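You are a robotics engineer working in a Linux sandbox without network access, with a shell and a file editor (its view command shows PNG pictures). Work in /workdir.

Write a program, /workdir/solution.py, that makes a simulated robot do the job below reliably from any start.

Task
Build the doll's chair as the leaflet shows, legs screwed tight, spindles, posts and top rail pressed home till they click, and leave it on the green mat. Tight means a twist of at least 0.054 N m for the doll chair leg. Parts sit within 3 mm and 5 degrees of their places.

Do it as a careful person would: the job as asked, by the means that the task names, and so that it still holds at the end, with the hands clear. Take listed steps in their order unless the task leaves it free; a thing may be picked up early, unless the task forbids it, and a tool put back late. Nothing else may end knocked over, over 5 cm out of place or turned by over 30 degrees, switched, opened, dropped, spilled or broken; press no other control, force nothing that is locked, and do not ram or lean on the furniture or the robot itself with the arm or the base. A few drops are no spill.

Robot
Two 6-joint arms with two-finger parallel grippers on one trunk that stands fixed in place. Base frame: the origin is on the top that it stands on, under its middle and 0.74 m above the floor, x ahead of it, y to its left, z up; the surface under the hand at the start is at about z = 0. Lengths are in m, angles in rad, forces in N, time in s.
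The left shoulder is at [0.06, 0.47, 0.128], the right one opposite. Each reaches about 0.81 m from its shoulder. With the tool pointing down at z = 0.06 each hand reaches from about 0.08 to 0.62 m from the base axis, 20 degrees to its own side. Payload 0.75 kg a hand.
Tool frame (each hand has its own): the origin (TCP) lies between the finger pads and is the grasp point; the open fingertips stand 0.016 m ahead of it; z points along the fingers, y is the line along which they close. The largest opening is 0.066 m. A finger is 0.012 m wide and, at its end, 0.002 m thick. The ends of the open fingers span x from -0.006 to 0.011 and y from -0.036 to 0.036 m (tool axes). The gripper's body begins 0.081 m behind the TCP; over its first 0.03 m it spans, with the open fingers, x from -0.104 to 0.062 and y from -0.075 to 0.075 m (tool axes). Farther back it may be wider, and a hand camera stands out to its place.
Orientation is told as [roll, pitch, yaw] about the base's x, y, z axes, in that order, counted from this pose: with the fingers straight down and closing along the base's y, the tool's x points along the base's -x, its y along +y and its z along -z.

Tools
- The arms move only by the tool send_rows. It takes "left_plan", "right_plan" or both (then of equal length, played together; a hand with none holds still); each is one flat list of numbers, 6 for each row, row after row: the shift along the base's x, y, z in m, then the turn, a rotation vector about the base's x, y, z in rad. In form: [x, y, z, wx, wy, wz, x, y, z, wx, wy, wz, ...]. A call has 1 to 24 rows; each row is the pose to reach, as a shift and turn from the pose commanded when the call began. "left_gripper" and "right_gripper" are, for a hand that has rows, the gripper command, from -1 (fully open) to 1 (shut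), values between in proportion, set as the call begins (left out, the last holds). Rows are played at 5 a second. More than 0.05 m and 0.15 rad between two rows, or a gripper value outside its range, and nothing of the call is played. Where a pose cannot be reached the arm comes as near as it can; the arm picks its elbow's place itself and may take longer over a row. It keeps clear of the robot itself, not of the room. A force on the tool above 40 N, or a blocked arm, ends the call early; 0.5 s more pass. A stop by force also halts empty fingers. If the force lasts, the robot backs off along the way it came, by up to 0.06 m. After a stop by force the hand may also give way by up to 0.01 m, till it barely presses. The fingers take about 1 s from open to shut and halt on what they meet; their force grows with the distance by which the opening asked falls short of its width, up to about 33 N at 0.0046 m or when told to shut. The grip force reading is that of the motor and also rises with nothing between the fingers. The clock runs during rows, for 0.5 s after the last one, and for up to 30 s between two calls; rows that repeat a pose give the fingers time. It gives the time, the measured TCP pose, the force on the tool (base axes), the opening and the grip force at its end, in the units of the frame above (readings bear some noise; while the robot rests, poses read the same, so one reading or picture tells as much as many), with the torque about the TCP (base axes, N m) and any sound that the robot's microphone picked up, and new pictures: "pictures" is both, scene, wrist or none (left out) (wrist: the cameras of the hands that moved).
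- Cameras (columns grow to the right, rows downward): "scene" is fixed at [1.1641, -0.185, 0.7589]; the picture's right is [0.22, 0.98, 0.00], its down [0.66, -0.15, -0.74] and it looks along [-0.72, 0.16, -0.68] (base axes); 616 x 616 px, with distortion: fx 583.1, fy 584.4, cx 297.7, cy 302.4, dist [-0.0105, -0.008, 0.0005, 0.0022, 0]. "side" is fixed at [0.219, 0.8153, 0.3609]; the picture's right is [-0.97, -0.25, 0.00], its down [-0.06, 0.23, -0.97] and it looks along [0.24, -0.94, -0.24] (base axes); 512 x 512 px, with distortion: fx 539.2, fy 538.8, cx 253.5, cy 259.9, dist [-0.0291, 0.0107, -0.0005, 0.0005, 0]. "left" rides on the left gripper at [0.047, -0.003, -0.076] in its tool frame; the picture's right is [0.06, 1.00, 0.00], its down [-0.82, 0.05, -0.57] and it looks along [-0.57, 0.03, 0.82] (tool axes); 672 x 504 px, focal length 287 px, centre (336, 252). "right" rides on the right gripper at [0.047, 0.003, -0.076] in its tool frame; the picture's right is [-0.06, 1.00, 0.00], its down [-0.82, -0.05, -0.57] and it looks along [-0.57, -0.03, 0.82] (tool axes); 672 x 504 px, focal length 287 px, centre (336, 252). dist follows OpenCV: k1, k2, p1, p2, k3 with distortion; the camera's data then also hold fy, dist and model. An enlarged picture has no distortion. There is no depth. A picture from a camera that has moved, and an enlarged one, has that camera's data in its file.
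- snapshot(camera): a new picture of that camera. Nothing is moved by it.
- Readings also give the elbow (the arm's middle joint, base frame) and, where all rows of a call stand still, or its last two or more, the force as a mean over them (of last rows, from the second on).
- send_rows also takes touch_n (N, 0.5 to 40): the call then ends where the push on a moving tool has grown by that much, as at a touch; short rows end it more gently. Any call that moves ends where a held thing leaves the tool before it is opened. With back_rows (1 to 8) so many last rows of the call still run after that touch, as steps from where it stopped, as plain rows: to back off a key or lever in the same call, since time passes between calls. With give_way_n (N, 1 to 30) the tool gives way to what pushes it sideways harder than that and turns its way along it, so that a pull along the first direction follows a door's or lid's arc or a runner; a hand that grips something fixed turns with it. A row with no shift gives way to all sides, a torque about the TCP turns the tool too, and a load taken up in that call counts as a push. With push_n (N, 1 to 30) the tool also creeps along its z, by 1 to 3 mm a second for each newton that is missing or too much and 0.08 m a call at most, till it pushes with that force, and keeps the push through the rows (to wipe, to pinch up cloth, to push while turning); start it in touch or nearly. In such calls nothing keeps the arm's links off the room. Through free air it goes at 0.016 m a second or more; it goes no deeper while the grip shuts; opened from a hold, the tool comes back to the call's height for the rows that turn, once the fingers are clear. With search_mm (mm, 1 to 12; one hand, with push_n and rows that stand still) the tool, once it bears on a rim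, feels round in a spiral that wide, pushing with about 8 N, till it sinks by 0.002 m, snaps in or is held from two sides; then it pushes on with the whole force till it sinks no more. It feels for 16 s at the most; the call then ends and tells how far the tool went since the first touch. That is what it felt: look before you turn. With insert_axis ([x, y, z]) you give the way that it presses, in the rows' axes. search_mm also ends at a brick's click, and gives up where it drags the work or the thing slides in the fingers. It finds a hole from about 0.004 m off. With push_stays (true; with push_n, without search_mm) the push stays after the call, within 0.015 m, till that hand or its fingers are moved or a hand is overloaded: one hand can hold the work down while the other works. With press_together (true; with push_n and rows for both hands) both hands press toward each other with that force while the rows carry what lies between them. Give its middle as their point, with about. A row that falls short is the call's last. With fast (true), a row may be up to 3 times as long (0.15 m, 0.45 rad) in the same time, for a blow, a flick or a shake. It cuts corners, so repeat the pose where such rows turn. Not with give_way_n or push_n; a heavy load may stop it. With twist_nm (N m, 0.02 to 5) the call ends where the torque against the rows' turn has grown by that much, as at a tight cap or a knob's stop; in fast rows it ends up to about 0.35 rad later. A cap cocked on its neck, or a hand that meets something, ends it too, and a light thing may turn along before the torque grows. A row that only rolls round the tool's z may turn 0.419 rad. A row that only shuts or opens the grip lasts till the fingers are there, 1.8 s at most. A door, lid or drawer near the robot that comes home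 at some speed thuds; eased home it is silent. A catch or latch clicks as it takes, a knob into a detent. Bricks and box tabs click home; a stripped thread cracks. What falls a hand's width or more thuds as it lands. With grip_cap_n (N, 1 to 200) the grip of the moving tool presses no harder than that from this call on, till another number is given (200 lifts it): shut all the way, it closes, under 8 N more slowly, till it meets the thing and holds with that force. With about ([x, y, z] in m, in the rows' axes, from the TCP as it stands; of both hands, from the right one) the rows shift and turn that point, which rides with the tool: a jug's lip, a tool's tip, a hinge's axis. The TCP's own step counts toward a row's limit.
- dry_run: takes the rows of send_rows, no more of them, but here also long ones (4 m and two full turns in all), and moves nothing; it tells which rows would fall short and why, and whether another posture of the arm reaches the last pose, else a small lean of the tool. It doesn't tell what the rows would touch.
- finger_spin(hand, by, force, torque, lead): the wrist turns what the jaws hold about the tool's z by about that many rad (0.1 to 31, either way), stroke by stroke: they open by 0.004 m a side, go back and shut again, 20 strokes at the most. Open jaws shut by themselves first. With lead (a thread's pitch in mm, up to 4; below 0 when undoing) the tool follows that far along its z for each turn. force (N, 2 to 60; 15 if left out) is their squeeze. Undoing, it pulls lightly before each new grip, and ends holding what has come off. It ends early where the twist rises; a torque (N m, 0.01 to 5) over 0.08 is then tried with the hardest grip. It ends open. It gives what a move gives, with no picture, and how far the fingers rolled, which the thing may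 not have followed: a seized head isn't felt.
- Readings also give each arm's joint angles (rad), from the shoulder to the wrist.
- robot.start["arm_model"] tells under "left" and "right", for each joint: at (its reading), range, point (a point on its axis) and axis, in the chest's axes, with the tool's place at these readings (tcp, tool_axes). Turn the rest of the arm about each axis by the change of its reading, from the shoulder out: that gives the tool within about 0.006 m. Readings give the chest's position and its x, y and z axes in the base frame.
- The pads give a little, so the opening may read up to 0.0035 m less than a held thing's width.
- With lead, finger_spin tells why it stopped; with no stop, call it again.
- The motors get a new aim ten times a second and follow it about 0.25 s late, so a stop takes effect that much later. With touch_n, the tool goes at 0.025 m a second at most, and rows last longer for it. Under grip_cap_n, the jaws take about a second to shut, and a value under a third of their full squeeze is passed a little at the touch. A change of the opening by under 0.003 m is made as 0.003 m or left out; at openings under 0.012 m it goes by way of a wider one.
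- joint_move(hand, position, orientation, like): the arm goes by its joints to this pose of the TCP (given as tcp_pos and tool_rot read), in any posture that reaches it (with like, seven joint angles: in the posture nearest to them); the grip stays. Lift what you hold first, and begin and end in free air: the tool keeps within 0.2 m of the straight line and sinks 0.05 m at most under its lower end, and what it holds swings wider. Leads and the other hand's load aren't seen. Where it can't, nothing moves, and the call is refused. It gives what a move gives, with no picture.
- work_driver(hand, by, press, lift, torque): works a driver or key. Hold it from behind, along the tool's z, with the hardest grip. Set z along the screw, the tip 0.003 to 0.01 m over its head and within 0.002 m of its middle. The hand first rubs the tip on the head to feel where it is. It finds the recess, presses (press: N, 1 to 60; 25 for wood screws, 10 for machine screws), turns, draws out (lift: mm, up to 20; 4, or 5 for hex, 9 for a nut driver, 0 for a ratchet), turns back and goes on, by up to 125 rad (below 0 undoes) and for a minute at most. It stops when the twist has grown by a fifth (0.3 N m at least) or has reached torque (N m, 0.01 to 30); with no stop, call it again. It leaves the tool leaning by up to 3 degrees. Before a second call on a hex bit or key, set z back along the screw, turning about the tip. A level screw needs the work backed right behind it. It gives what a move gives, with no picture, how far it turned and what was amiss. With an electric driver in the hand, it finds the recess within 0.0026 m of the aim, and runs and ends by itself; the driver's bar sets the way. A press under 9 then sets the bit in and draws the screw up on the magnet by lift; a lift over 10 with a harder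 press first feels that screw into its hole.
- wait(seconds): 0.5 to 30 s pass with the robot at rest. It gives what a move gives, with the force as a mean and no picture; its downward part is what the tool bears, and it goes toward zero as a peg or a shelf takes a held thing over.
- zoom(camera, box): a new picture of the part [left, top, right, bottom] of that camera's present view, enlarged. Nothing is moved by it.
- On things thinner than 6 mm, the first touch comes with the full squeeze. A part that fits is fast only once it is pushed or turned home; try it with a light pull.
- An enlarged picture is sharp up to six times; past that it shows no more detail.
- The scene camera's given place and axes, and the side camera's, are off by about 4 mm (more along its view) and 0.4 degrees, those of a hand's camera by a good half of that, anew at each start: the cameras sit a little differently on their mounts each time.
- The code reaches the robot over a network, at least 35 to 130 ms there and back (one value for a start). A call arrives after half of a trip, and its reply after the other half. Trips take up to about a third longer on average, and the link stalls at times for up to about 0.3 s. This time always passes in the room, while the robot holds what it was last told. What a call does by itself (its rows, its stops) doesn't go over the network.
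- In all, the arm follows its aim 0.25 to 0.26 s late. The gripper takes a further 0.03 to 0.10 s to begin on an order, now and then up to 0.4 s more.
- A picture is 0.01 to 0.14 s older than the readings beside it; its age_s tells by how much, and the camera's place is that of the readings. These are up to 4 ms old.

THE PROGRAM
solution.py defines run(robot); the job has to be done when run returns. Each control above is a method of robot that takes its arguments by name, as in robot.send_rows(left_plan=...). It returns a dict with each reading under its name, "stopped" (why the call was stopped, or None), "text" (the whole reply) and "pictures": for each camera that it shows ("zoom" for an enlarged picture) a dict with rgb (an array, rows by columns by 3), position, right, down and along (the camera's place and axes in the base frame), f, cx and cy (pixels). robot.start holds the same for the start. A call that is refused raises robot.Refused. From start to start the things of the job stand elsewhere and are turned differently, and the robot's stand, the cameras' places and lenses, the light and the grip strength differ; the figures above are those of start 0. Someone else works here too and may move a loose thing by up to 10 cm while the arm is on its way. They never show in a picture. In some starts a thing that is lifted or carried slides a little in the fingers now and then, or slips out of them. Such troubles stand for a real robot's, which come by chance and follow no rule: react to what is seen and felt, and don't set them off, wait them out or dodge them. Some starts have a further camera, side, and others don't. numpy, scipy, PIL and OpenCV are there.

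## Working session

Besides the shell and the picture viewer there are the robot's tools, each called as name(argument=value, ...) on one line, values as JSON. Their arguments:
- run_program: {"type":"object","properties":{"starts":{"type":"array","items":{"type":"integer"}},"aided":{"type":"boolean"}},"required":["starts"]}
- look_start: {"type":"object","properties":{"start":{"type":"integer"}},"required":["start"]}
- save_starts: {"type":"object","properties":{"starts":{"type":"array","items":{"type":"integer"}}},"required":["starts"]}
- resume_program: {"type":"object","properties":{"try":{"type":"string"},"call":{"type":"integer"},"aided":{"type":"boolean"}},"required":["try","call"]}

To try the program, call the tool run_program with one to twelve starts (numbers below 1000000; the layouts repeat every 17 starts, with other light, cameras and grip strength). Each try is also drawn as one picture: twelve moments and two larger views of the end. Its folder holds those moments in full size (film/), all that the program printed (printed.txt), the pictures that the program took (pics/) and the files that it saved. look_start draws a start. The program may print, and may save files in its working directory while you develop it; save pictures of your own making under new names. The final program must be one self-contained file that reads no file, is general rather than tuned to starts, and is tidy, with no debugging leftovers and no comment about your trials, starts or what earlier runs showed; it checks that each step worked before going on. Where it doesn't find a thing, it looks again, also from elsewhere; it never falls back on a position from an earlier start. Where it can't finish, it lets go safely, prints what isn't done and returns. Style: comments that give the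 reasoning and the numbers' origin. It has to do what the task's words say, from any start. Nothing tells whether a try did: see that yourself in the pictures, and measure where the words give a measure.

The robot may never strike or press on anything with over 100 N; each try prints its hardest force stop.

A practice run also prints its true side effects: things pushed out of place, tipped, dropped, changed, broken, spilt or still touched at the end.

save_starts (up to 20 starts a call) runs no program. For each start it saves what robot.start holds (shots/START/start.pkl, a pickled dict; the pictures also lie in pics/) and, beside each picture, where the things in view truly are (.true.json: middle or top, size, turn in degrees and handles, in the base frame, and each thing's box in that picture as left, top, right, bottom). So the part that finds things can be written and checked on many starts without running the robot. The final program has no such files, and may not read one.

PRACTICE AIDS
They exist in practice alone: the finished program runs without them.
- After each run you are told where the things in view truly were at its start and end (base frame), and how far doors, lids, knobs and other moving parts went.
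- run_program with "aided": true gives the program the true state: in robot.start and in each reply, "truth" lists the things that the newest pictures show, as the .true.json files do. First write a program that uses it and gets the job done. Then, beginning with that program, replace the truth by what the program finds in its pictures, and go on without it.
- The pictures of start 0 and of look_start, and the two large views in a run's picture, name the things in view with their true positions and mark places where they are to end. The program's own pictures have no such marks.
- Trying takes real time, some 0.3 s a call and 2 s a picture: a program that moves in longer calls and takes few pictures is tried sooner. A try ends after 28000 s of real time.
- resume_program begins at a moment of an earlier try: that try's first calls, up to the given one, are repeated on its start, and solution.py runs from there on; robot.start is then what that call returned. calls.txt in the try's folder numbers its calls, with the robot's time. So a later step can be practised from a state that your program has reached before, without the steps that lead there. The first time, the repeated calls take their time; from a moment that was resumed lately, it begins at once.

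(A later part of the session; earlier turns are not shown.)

run_program(starts=[1,2,5,6,8,12,14,15,16,17,20,27], aided=true)

```text
start 1: the program ran to its end; ended at 1645 s after 1150 calls; force stops 0; side effects: none; picture: runs/036_start1/film.png
truly, at the start (base frame, m): green mat top [0.386, -0.073, 0.005], turned -130.0 degrees; doll chair seat middle [0.386, -0.073, 0.016], turned -130.0 degrees; doll chair leg middle [0.732, -0.221, 0.074], turned 150.0 degrees; doll chair leg middle [0.654, -0.175, 0.074], turned 150.0 degrees; doll chair leg middle [0.694, -0.285, 0.074], turned 150.0 degrees; doll chair leg middle [0.616, -0.24, 0.074], turned 150.0 degrees; corner post middle [0.235, 0.073, 0.069], turned 129.0 degrees; thin spindle middle [0.315, 0.117, 0.069], turned 129.0 degrees; thin spindle middle [0.283, 0.156, 0.069], turned 129.0 degrees; thin spindle middle [0.197, 0.12, 0.069], turned 129.0 degrees; thin spindle middle [0.252, 0.195, 0.069], turned 129.0 degrees; thin spindle middle [0.221, 0.235, 0.069], turned 129.0 degrees; corner post middle [0.16, 0.167, 0.069], turned 129.0 degrees; top rail middle [0.61, -0.339, 0.021], turned 150.0 degrees; green mat middle [0.386, -0.073, 0.003], turned -130.0 degrees; spindle tray middle [0.213, 0.132, 0.008], turned 129.0 degrees
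truly, at the end (base frame, m): green mat top [0.382, -0.073, 0.005], turned -129.0 degrees; doll chair seat middle [0.375, -0.054, 0.141], turned 31.0 degrees; doll chair leg middle [0.35, -0.125, 0.071], turned 26.0 degrees; doll chair leg middle [0.31, -0.046, 0.071], turned -56.0 degrees; doll chair leg middle [0.4, 0.007, 0.071], turned 28.0 degrees; doll chair leg middle [0.45, -0.065, 0.071], turned 36.0 degrees; corner post middle [0.302, -0.055, 0.205], turned -134.0 degrees; thin spindle middle [0.347, -0.006, 0.205], turned 126.0 degrees; thin spindle middle [0.315, -0.035, 0.205], turned 128.0 degrees; thin spindle middle [0.387, 0.008, 0.205], turned 131.0 degrees; thin spindle middle [0.366, 0.003, 0.205], turned 128.0 degrees; thin spindle middle [0.33, -0.019, 0.205], turned 131.0 degrees; corner post middle [0.412, 0.01, 0.205], turned 22.0 degrees; top rail middle [0.353, -0.016, 0.273], turned 31.0 degrees; leaflet middle [0.174, -0.245, 0.133], turned 136.0 degrees; leg tray middle [0.618, -0.282, 0.008], turned 150.0 degrees
The chair is built.

start 2: the program ran to its end; ended at 1693 s after 1209 calls; force stops 0; side effects: none; picture: runs/036_start2/film.png
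truly, at the start (base frame, m): green mat top [0.411, -0.058, 0.005], turned -37.0 degrees; doll chair seat middle [0.411, -0.058, 0.016], turned -37.0 degrees; doll chair leg middle [0.711, -0.229, 0.074], turned 137.0 degrees; doll chair leg middle [0.645, -0.168, 0.074], turned 137.0 degrees; doll chair leg middle [0.66, -0.284, 0.074], turned 137.0 degrees; doll chair leg middle [0.594, -0.222, 0.074], turned 137.0 degrees; corner post middle [0.246, 0.089, 0.069], turned 130.0 degrees; thin spindle middle [0.325, 0.136, 0.069], turned 130.0 degrees; thin spindle middle [0.293, 0.174, 0.069], turned 130.0 degrees; thin spindle middle [0.208, 0.135, 0.069], turned 130.0 degrees; thin spindle middle [0.26, 0.212, 0.069], turned 130.0 degrees; thin spindle middle [0.228, 0.25, 0.069], turned 130.0 degrees; corner post middle [0.169, 0.181, 0.069], turned 130.0 degrees; top rail middle [0.566, -0.318, 0.021], turned 137.0 degrees; leaflet middle [0.192, -0.283, 0.133], turned 124.0 degrees; green mat middle [0.411, -0.058, 0.003], turned -37.0 degrees
truly, at the end (base frame, m): green mat top [0.408, -0.059, 0.005], turned -37.0 degrees; doll chair seat middle [0.397, -0.04, 0.141], turned 33.0 degrees; doll chair leg middle [0.331, -0.035, 0.071], turned -44.0 degrees; doll chair leg middle [0.374, -0.112, 0.071], turned 9.0 degrees; doll chair leg middle [0.471, -0.049, 0.071], turned 19.0 degrees; doll chair leg middle [0.418, 0.022, 0.071], turned -119.0 degrees; corner post middle [0.323, -0.045, 0.205], turned -128.0 degrees; thin spindle middle [0.367, 0.006, 0.205], turned 128.0 degrees; thin spindle middle [0.336, -0.024, 0.205], turned 132.0 degrees; thin spindle middle [0.406, 0.022, 0.205], turned 151.0 degrees; thin spindle middle [0.385, 0.016,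 0.205], turned 142.0 degrees; thin spindle middle [0.35, -0.007, 0.205], turned 144.0 degrees; corner post middle [0.43, 0.025, 0.205], turned 31.0 degrees; top rail middle [0.373, -0.004, 0.273], turned 33.0 degrees; leaflet middle [0.192, -0.283, 0.133], turned 124.0 degrees; leg tray middle [0.586, -0.273, 0.008], turned 137.0 degrees
While fitting a leg: the seat is not where it was
The chair is built.

start 5: the program ran to its end; ended at 1664 s after 1127 calls; force stops 0; side effects: none; picture: runs/036_start5/film.png
truly, at the start (base frame, m): green mat top [0.387, -0.087, 0.005], turned 32.0 degrees; doll chair seat middle [0.387, -0.087, 0.016], turned 32.0 degrees; doll chair leg middle [0.719, -0.229, 0.074], turned 131.0 degrees; doll chair leg middle [0.66, -0.161, 0.074], turned 131.0 degrees; doll chair leg middle [0.662, -0.278, 0.074], turned 131.0 degrees; doll chair leg middle [0.603, -0.21, 0.074], turned 131.0 degrees; corner post middle [0.237, 0.078, 0.069], turned 133.0 degrees; thin spindle middle [0.313, 0.128, 0.069], turned 133.0 degrees; thin spindle middle [0.279, 0.165, 0.069], turned 133.0 degrees; thin spindle middle [0.196, 0.122, 0.069], turned 133.0 degrees; thin spindle middle [0.245, 0.201, 0.069], turned 133.0 degrees; thin spindle middle [0.211, 0.238, 0.069], turned 133.0 degrees; corner post middle [0.155, 0.165, 0.069], turned 133.0 degrees; top rail middle [0.579, -0.316, 0.021], turned 108.0 degrees; leaflet middle [0.166, -0.22, 0.133], turned 135.0 degrees; spindle tray middle [0.211, 0.135, 0.008], turned 133.0 degrees
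truly, at the end (base frame, m): green mat top [0.384, -0.089, 0.005], turned 32.0 degrees; doll chair seat middle [0.377, -0.07, 0.141], turned 30.0 degrees; doll chair leg middle [0.402, -0.01, 0.071], turned -135.0 degrees; doll chair leg middle [0.451, -0.083, 0.071], turned 6.0 degrees; doll chair leg middle [0.351, -0.141, 0.071], turned 26.0 degrees; doll chair leg middle [0.312, -0.062, 0.071], turned -47.0 degrees; corner post middle [0.414, -0.007, 0.205], turned 139.0 degrees; thin spindle middle [0.368, -0.014, 0.205], turned 137.0 degrees; thin spindle middle [0.349, -0.023, 0.205], turned 133.0 degrees; thin spindle middle [0.39, -0.009, 0.205], turned 160.0 degrees; thin spindle middle [0.317, -0.051, 0.205], turned 130.0 degrees; thin spindle middle [0.332, -0.035, 0.205], turned 142.0 degrees; corner post middle [0.303, -0.071, 0.205], turned -108.0 degrees; top rail middle [0.355, -0.033, 0.273], turned 31.0 degrees; leg tray middle [0.592, -0.264, 0.008], turned 131.0 degrees; leaflet middle [0.166, -0.22, 0.133], turned 135.0 degrees
The chair is built.

start 6: the program ran to its end; ended at 1649 s after 1180 calls; force stops 0; side effects: none; picture: runs/036_start6/film.png
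truly, at the start (base frame, m): green mat top [0.444, -0.053, 0.005], turned 147.0 degrees; doll chair seat middle [0.444, -0.053, 0.016], turned 147.0 degrees; doll chair leg middle [0.73, -0.24, 0.074], turned 132.0 degrees; doll chair leg middle [0.67, -0.173, 0.074], turned 132.0 degrees; doll chair leg middle [0.674, -0.29, 0.074], turned 132.0 degrees; doll chair leg middle [0.614, -0.223, 0.074], turned 132.0 degrees; corner post middle [0.247, 0.076, 0.069], turned 134.0 degrees; thin spindle middle [0.322, 0.128, 0.069], turned 134.0 degrees; thin spindle middle [0.287, 0.164, 0.069], turned 134.0 degrees; thin spindle middle [0.205, 0.119, 0.069], turned 134.0 degrees; thin spindle middle [0.252, 0.199, 0.069], turned 134.0 degrees; thin spindle middle [0.217, 0.235, 0.069], turned 134.0 degrees; corner post middle [0.163, 0.162, 0.069], turned 134.0 degrees; top rail middle [0.578, -0.316, 0.021], turned 132.0 degrees; spindle tray middle [0.219, 0.133, 0.008], turned 134.0 degrees; green mat middle [0.444, -0.053, 0.003], turned 147.0 degrees
truly, at the end (base frame, m): doll chair seat middle [0.424, -0.035, 0.141], turned 28.0 degrees; doll chair leg middle [0.451, 0.025, 0.071], turned -129.0 degrees; doll chair leg middle [0.359, -0.024, 0.071], turned -132.0 degrees; doll chair leg middle [0.395, -0.104, 0.071], turned 36.0 degrees; doll chair leg middle [0.498, -0.05, 0.071], turned 25.0 degrees; corner post middle [0.464, 0.027, 0.205], turned 167.0 degrees; thin spindle middle [0.418, 0.022, 0.205], turned 142.0 degrees; thin spindle middle [0.398, 0.014, 0.205], turned 142.0 degrees; thin spindle middle [0.439, 0.026, 0.205], turned 172.0 degrees; thin spindle middle [0.365, -0.013, 0.205], turned 160.0 degrees; thin spindle middle [0.381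, 0.002, 0.205], turned 129.0 degrees; corner post middle [0.35, -0.033, 0.205], turned -88.0 degrees; top rail middle [0.404, 0.004, 0.273], turned 28.0 degrees; leaflet middle [0.19, -0.293, 0.133], turned 148.0 degrees; leg tray middle [0.605, -0.277, 0.008], turned 132.0 degrees
The chair is built.

start 8: the program ran to its end; ended at 1837 s after 1245 calls; force stops 0; side effects: none; picture: runs/036_start8/film.png
truly, at the start (base frame, m): green mat top [0.462, -0.083, 0.005], turned -46.0 degrees; doll chair seat middle [0.462, -0.083, 0.016], turned -46.0 degrees; doll chair leg middle [0.756, -0.258, 0.074], turned 143.0 degrees; doll chair leg middle [0.684, -0.204, 0.074], turned 143.0 degrees; doll chair leg middle [0.711, -0.318, 0.074], turned 143.0 degrees; doll chair leg middle [0.639, -0.264, 0.074], turned 143.0 degrees; corner post middle [0.23, 0.086, 0.069], turned 129.0 degrees; thin spindle middle [0.309, 0.131, 0.069], turned 129.0 degrees; thin spindle middle [0.278, 0.17, 0.069], turned 129.0 degrees; thin spindle middle [0.192, 0.133, 0.069], turned 129.0 degrees; thin spindle middle [0.247, 0.209, 0.069], turned 129.0 degrees; thin spindle middle [0.216, 0.248, 0.069], turned 129.0 degrees; corner post middle [0.155, 0.18, 0.069], turned 129.0 degrees; top rail middle [0.621, -0.362, 0.021], turned 143.0 degrees; spindle tray middle [0.208, 0.146, 0.008], turned 129.0 degrees; leaflet middle [0.18, -0.284, 0.133], turned 143.0 degrees
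truly, at the end (base frame, m): green mat top [0.458, -0.083, 0.005], turned -46.0 degrees; doll chair seat middle [0.441, -0.064, 0.141], turned 36.0 degrees; doll chair leg middle [0.516, -0.068, 0.071], turned 14.0 degrees; doll chair leg middle [0.423, -0.137, 0.071], turned 20.0 degrees; doll chair leg middle [0.376, -0.062, 0.071], turned -34.0 degrees; doll chair leg middle [0.459, -0.001, 0.071], turned -117.0 degrees; corner post middle [0.471, 0.003, 0.205], turned 140.0 degrees; thin spindle middle [0.38, -0.051, 0.205], turned 128.0 degrees; thin spindle middle [0.393, -0.034, 0.205], turned 132.0 degrees; thin spindle middle [0.447, -0.001, 0.205], turned 176.0 degrees; thin spindle middle [0.409, -0.02, 0.205], turned 145.0 degrees; thin spindle middle [0.427, -0.009, 0.205], turned 140.0 degrees; corner post middle [0.368, -0.073, 0.205], turned 124.0 degrees; top rail middle [0.415, -0.029, 0.273], turned 36.0 degrees; leaflet middle [0.18, -0.284, 0.133], turned 143.0 degrees; leg tray middle [0.634, -0.309, 0.008], turned 143.0 degrees
The chair is built.

start 12: the program ran to its end; ended at 1913 s after 1379 calls; force stops 0; side effects: none; picture: runs/036_start12/film.png
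truly, at the start (base frame, m): green mat top [0.445, -0.085, 0.005], turned 39.0 degrees; doll chair seat middle [0.445, -0.085, 0.016], turned 39.0 degrees; doll chair leg middle [0.769, -0.245, 0.074], turned 142.0 degrees; doll chair leg middle [0.698, -0.19, 0.074], turned 142.0 degrees; doll chair leg middle [0.723, -0.304, 0.074], turned 142.0 degrees; doll chair leg middle [0.652, -0.249, 0.074], turned 142.0 degrees; corner post middle [0.238, 0.067, 0.069], turned 134.0 degrees; thin spindle middle [0.313, 0.119, 0.069], turned 134.0 degrees; thin spindle middle [0.278, 0.155, 0.069], turned 134.0 degrees; thin spindle middle [0.196, 0.11, 0.069], turned 134.0 degrees; thin spindle middle [0.243, 0.191, 0.069], turned 134.0 degrees; thin spindle middle [0.208, 0.227, 0.069], turned 134.0 degrees; corner post middle [0.154, 0.153, 0.069], turned 134.0 degrees; top rail middle [0.617, -0.371, 0.021], turned 142.0 degrees; leaflet middle [0.262, -0.337, 0.133], turned 136.0 degrees; spindle tray middle [0.21, 0.124, 0.008], turned 134.0 degrees
truly, at the end (base frame, m): green mat top [0.441, -0.089, 0.005], turned 39.0 degrees; doll chair seat middle [0.424, -0.072, 0.141], turned 35.0 degrees; doll chair leg middle [0.444, -0.01, 0.071], turned 175.0 degrees; doll chair leg middle [0.5, -0.078, 0.071], turned 5.0 degrees; doll chair leg middle [0.405, -0.145, 0.071], turned 30.0 degrees; doll chair leg middle [0.359, -0.07, 0.071], turned -22.0 degrees; corner post middle [0.456, -0.006, 0.205], turned 160.0 degrees; thin spindle middle [0.393, -0.028, 0.205], turned 144.0 degrees; thin spindle middle [0.363, -0.058, 0.205], turned 147.0 degrees; thin spindle middle [0.432, -0.01, 0.205], turned 164.0 degrees; thin spindle middle [0.411, -0.017, 0.205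], turned 152.0 degrees; thin spindle middle [0.377, -0.041, 0.205], turned 155.0 degrees; corner post middle [0.351, -0.08, 0.205], turned -99.0 degrees; top rail middle [0.399, -0.037, 0.273], turned 35.0 degrees; leaflet middle [0.262, -0.337, 0.133], turned 136.0 degrees; leg tray middle [0.649, -0.294, 0.008], turned 143.0 degrees
While fitting a spindle: the left arm cannot reach that far
While pressing the spindle home: the spindle does not click home
While pressing the spindle home: the spindle does not click home
While pressing the spindle home: the spindle does not click home
The chair is built.

start 14: the program ran to its end; ended at 1727 s after 1275 calls; force stops 0; side effects: none; picture: runs/036_start14/film.png
truly, at the start (base frame, m): green mat top [0.424, -0.069, 0.005], turned 136.0 degrees; doll chair seat middle [0.424, -0.069, 0.016], turned 136.0 degrees; doll chair leg middle [0.71, -0.213, 0.074], turned 144.0 degrees; doll chair leg middle [0.637, -0.161, 0.074], turned 144.0 degrees; doll chair leg middle [0.666, -0.274, 0.074], turned 144.0 degrees; doll chair leg middle [0.593, -0.221, 0.074], turned 144.0 degrees; corner post middle [0.254, 0.081, 0.069], turned 132.0 degrees; thin spindle middle [0.331, 0.131, 0.069], turned 132.0 degrees; thin spindle middle [0.297, 0.168, 0.069], turned 132.0 degrees; thin spindle middle [0.214, 0.125, 0.069], turned 132.0 degrees; thin spindle middle [0.263, 0.204, 0.069], turned 132.0 degrees; thin spindle middle [0.229, 0.241, 0.069], turned 132.0 degrees; corner post middle [0.173, 0.169, 0.069], turned 132.0 degrees; top rail middle [0.583, -0.309, 0.021], turned -25.0 degrees; spindle tray middle [0.229, 0.139, 0.008], turned 132.0 degrees; leaflet middle [0.152, -0.264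, 0.133], turned 144.0 degrees
truly, at the end (base frame, m): green mat top [0.421, -0.071, 0.005], turned 136.0 degrees; doll chair seat middle [0.411, -0.051, 0.141], turned 34.0 degrees; doll chair leg middle [0.486, -0.059, 0.071], turned 22.0 degrees; doll chair leg middle [0.432, 0.011, 0.071], turned -128.0 degrees; doll chair leg middle [0.346, -0.047, 0.071], turned -91.0 degrees; doll chair leg middle [0.39, -0.123, 0.071], turned 36.0 degrees; corner post middle [0.444, 0.014, 0.205], turned 153.0 degrees; thin spindle middle [0.399, 0.004, 0.205], turned 141.0 degrees; thin spindle middle [0.38, -0.006, 0.205], turned 131.0 degrees; thin spindle middle [0.42, 0.011, 0.205], turned 143.0 degrees; thin spindle middle [0.35, -0.036, 0.205], turned 130.0 degrees; thin spindle middle [0.364, -0.019, 0.205], turned 142.0 degrees; corner post middle [0.338, -0.057, 0.205], turned -105.0 degrees; top rail middle [0.387, -0.015, 0.273], turned 34.0 degrees; leaflet middle [0.152, -0.264, 0.133], turned 144.0 degrees; leg tray middle [0.624, -0.256, 0.008], turned 144.0 degrees
While fitting the top rail: the rail does not go into its hole
The chair is built.

start 15: the program ran to its end; ended at 1735 s after 1183 calls; force stops 0; side effects: none; picture: runs/036_start15/film.png
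truly, at the start (base frame, m): green mat top [0.414, -0.118, 0.005], turned 144.0 degrees; doll chair seat middle [0.414, -0.118, 0.016], turned 144.0 degrees; doll chair leg middle [0.772, -0.289, 0.074], turned 138.0 degrees; doll chair leg middle [0.706, -0.229, 0.074], turned 138.0 degrees; doll chair leg middle [0.722, -0.345, 0.074], turned 138.0 degrees; doll chair leg middle [0.655, -0.284, 0.074], turned 138.0 degrees; corner post middle [0.26, 0.044, 0.069], turned 129.0 degrees; thin spindle middle [0.34, 0.089, 0.069], turned 129.0 degrees; thin spindle middle [0.308, 0.128, 0.069], turned 129.0 degrees; thin spindle middle [0.222, 0.091, 0.069], turned 129.0 degrees; thin spindle middle [0.277, 0.167, 0.069], turned 129.0 degrees; thin spindle middle [0.245, 0.206, 0.069], turned 129.0 degrees; corner post middle [0.185, 0.137, 0.069], turned 129.0 degrees; top rail middle [0.629, -0.381, 0.021], turned 138.0 degrees; leaflet middle [0.219, -0.322, 0.133], turned 142.0 degrees; spindle tray middle [0.238, 0.103, 0.008], turned 129.0 degrees
truly, at the end (base frame, m): green mat top [0.41, -0.119, 0.005], turned 144.0 degrees; doll chair seat middle [0.397, -0.1, 0.141], turned 22.0 degrees; doll chair leg middle [0.43, -0.044, 0.071], turned 176.0 degrees; doll chair leg middle [0.334, -0.083, 0.071], turned -36.0 degrees; doll chair leg middle [0.362, -0.167, 0.071], turned 14.0 degrees; doll chair leg middle [0.469, -0.123, 0.071], turned 26.0 degrees; corner post middle [0.443, -0.043, 0.205], turned 167.0 degrees; thin spindle middle [0.418, -0.041, 0.205], turned 163.0 degrees; thin spindle middle [0.376, -0.05, 0.205], turned 135.0 degrees; thin spindle middle [0.396, -0.044, 0.205], turned 130.0 degrees; thin spindle middle [0.358, -0.06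, 0.205], turned 135.0 degrees; thin spindle middle [0.341, -0.073, 0.205], turned 135.0 degrees; corner post middle [0.324, -0.091, 0.205], turned -147.0 degrees; top rail middle [0.381, -0.06, 0.273], turned 22.0 degrees; leaflet middle [0.219, -0.322, 0.133], turned 142.0 degrees; leg tray middle [0.648, -0.331, 0.008], turned 138.0 degrees
The chair is built.

start 16: the program ran to its end; ended at 1764 s after 1248 calls; force stops 0; side effects: none; picture: runs/036_start16/film.png
truly, at the start (base frame, m): green mat top [0.439, -0.072, 0.005], turned 35.0 degrees; doll chair seat middle [0.439, -0.072, 0.016], turned 35.0 degrees; doll chair leg middle [0.737, -0.239, 0.074], turned 141.0 degrees; doll chair leg middle [0.667, -0.182, 0.074], turned 141.0 degrees; doll chair leg middle [0.69, -0.297, 0.074], turned 141.0 degrees; doll chair leg middle [0.62, -0.24, 0.074], turned 141.0 degrees; corner post middle [0.233, 0.07, 0.069], turned 132.0 degrees; thin spindle middle [0.309, 0.119, 0.069], turned 132.0 degrees; thin spindle middle [0.276, 0.156, 0.069], turned 132.0 degrees; thin spindle middle [0.192, 0.114, 0.069], turned 132.0 degrees; thin spindle middle [0.242, 0.193, 0.069], turned 132.0 degrees; thin spindle middle [0.208, 0.23, 0.069], turned 132.0 degrees; corner post middle [0.152, 0.158, 0.069], turned 132.0 degrees; top rail middle [0.599, -0.338, 0.021], turned 141.0 degrees; spindle tray middle [0.207, 0.128, 0.008], turned 132.0 degrees; leaflet middle [0.29, -0.344, 0.133], turned 130.0 degrees
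truly, at the end (base frame, m): green mat top [0.435, -0.073, 0.005], turned 35.0 degrees; doll chair seat middle [0.417, -0.055, 0.141], turned 27.0 degrees; doll chair leg middle [0.445, 0.005, 0.071], turned -169.0 degrees; doll chair leg middle [0.491, -0.071, 0.071], turned 8.0 degrees; doll chair leg middle [0.388, -0.124, 0.071], turned 70.0 degrees; doll chair leg middle [0.353, -0.043, 0.071], turned -53.0 degrees; corner post middle [0.457, 0.007, 0.205], turned 170.0 degrees; thin spindle middle [0.392, -0.006, 0.205], turned 136.0 degrees; thin spindle middle [0.374, -0.018, 0.205], turned 134.0 degrees; thin spindle middle [0.433, 0.006, 0.205], turned 177.0 degrees; thin spindle middle [0.358, -0.033, 0.205], turned 134.0 degrees; thin spindle middle [0.411, 0.002, 0.205], turned 142.0 degrees; corner post middle [0.344, -0.052, 0.205], turned -127.0 degrees; top rail middle [0.397, -0.016, 0.273], turned 27.0 degrees; leaflet middle [0.29, -0.344, 0.133], turned 130.0 degrees; leg tray middle [0.617, -0.286, 0.008], turned 142.0 degrees
While fitting a spindle: the left arm cannot reach that far
The chair is built.

start 17: the program ran to its end; ended at 1804 s after 1278 calls; force stops 1, the hardest at 40 N; side effects: none; picture: runs/036_start17/film.png
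truly, at the start (base frame, m): green mat top [0.434, -0.086, 0.005], turned 139.0 degrees; doll chair seat middle [0.434, -0.086, 0.016], turned 139.0 degrees; doll chair leg middle [0.743, -0.251, 0.074], turned 139.0 degrees; doll chair leg middle [0.675, -0.192, 0.074], turned 139.0 degrees; doll chair leg middle [0.694, -0.308, 0.074], turned 139.0 degrees; doll chair leg middle [0.626, -0.249, 0.074], turned 139.0 degrees; corner post middle [0.261, 0.074, 0.069], turned 145.0 degrees; thin spindle middle [0.325, 0.139, 0.069], turned 145.0 degrees; thin spindle middle [0.284, 0.167, 0.069], turned 145.0 degrees; thin spindle middle [0.212, 0.108, 0.069], turned 145.0 degrees; thin spindle middle [0.243, 0.196, 0.069], turned 145.0 degrees; thin spindle middle [0.202, 0.225, 0.069], turned 145.0 degrees; corner post middle [0.163, 0.142, 0.069], turned 145.0 degrees; top rail middle [0.602, -0.345, 0.021], turned 139.0 degrees; leaflet middle [0.189, -0.297, 0.133], turned 144.0 degrees; green mat middle [0.434, -0.086, 0.003], turned 139.0 degrees
truly, at the end (base frame, m): green mat top [0.432, -0.087, 0.005], turned 139.0 degrees; doll chair seat middle [0.411, -0.069, 0.141], turned 26.0 degrees; doll chair leg middle [0.484, -0.086, 0.071], turned -4.0 degrees; doll chair leg middle [0.44, -0.01, 0.071], turned -163.0 degrees; doll chair leg middle [0.346, -0.055, 0.071], turned -74.0 degrees; doll chair leg middle [0.379, -0.137, 0.071], turned 74.0 degrees; corner post middle [0.452, -0.008, 0.205], turned 168.0 degrees; thin spindle middle [0.387, -0.019, 0.205], turned 153.0 degrees; thin spindle middle [0.369, -0.03, 0.205], turned 157.0 degrees; thin spindle middle [0.428, -0.008, 0.205], turned -176.0 degrees; thin spindle middle [0.352, -0.045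, 0.205], turned 147.0 degrees; thin spindle middle [0.406, -0.012, 0.205], turned 155.0 degrees; corner post middle [0.337, -0.064, 0.205], turned -93.0 degrees; top rail middle [0.392, -0.03, 0.273], turned 26.0 degrees; leaflet middle [0.189, -0.297, 0.133], turned 144.0 degrees; leg tray middle [0.621, -0.296, 0.008], turned 139.0 degrees
While fitting a spindle: the left arm cannot reach that far
While pressing the spindle home: the left arm stopped in row 1 (left hand): the force on the tool passed its limit at 40 N (the readings are from after the stop); the commanded pose is now the measured one
The chair is built.

start 20: the simulator could not run this start; take another

start 27: the program ran to its end; ended at 2083 s after 1502 calls; force stops 0; side effects: doll rail is still touched; picture: runs/036_start27/film.png
truly, at the start (base frame, m): green mat top [0.485, -0.085, 0.005], turned -157.0 degrees; doll chair seat middle [0.485, -0.085, 0.016], turned -157.0 degrees; doll chair leg middle [0.776, -0.278, 0.074], turned 145.0 degrees; doll chair leg middle [0.702, -0.227, 0.074], turned 145.0 degrees; doll chair leg middle [0.734, -0.34, 0.074], turned 145.0 degrees; doll chair leg middle [0.66, -0.288, 0.074], turned 145.0 degrees; corner post middle [0.293, 0.046, 0.069], turned 135.0 degrees; thin spindle middle [0.368, 0.099, 0.069], turned 135.0 degrees; thin spindle middle [0.332, 0.134, 0.069], turned 135.0 degrees; thin spindle middle [0.251, 0.088, 0.069], turned 135.0 degrees; thin spindle middle [0.297, 0.17, 0.069], turned 135.0 degrees; thin spindle middle [0.262, 0.205, 0.069], turned 135.0 degrees; corner post middle [0.209, 0.131, 0.069], turned 135.0 degrees; top rail middle [0.632, -0.381, 0.021], turned 122.0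 degrees; leaflet middle [0.225, -0.294, 0.133], turned 137.0 degrees; spindle tray middle [0.265, 0.102, 0.008], turned 135.0 degrees
truly, at the end (base frame, m): green mat top [0.482, -0.087, 0.005], turned -157.0 degrees; doll chair seat middle [0.469, -0.068, 0.141], turned 44.0 degrees; doll chair leg middle [0.461, -0.143, 0.071], turned 48.0 degrees; doll chair leg middle [0.404, -0.076, 0.071], turned -60.0 degrees; doll chair leg middle [0.478, -0.003, 0.071], turned 40.0 degrees; doll chair leg middle [0.544, -0.062, 0.071], turned 46.0 degrees; corner post middle [0.488, 0.0, 0.205], turned 176.0 degrees; thin spindle middle [0.466, -0.006, 0.205], turned 150.0 degrees; thin spindle middle [0.43, -0.029, 0.205], turned 153.0 degrees; thin spindle middle [0.447, -0.016, 0.205], turned 144.0 degrees; thin spindle middle [0.407, -0.065, 0.205], turned 160.0 degrees; thin spindle middle [0.417, -0.046, 0.205], turned 150.0 degrees; corner post middle [0.399, -0.088, 0.205], turned -108.0 degrees; top rail middle [0.419, -0.482, 0.291], turned 7.0 degrees; leaflet middle [0.225, -0.294, 0.133], turned 137.0 degrees; leg tray middle [0.66, -0.33, 0.008], turned 145.0 degrees
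While fitting a post: the left arm cannot reach that far
While fitting the top rail: no grip on the rail
While fitting the top rail: the rail is not where it was
While fitting the top rail: the rail is not where it was
While fitting the top rail: the rail does not go into its hole
While fitting the top rail: the rail does not go into its hole
While fitting the top rail: no room for the hand with the rail
While fitting the top rail: no room for the hand with the rail
Not done: fitting the top rail, and all after it.
```

```bash
cd /workdir && ls && wc -l src/*.py && ls runs | tail -20
```

```text
__pycache__
build.py
cam.py
devtools.py
e1.py
e2.py
e3.py
ed.py
kin.py
lib.py
mont.py
old
pics
plot.py
runs
shots
solution.py
src
start0
t1.py
t2.py
t3.py
topview.py
view
   139 src/a_geom.py
   115 src/b_arm.py
   261 src/c_move.py
   142 src/d_view.py
   154 src/e_fit.py
   186 src/f_parts.py
    70 src/g_survey.py
   175 src/i_cell.py
   145 src/i_find.py
   276 src/j_skills.py
   127 src/j_work.py
   372 src/k_job.py
  2162 total
029_start3
030_start3
031_start3
032_start3
033_start3
034_start0
034_start13
035_start0
035_start13
036_start1
036_start12
036_start14
036_start15
036_start16
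036_start17
036_start2
036_start27
036_start5
036_start6
036_start8
```

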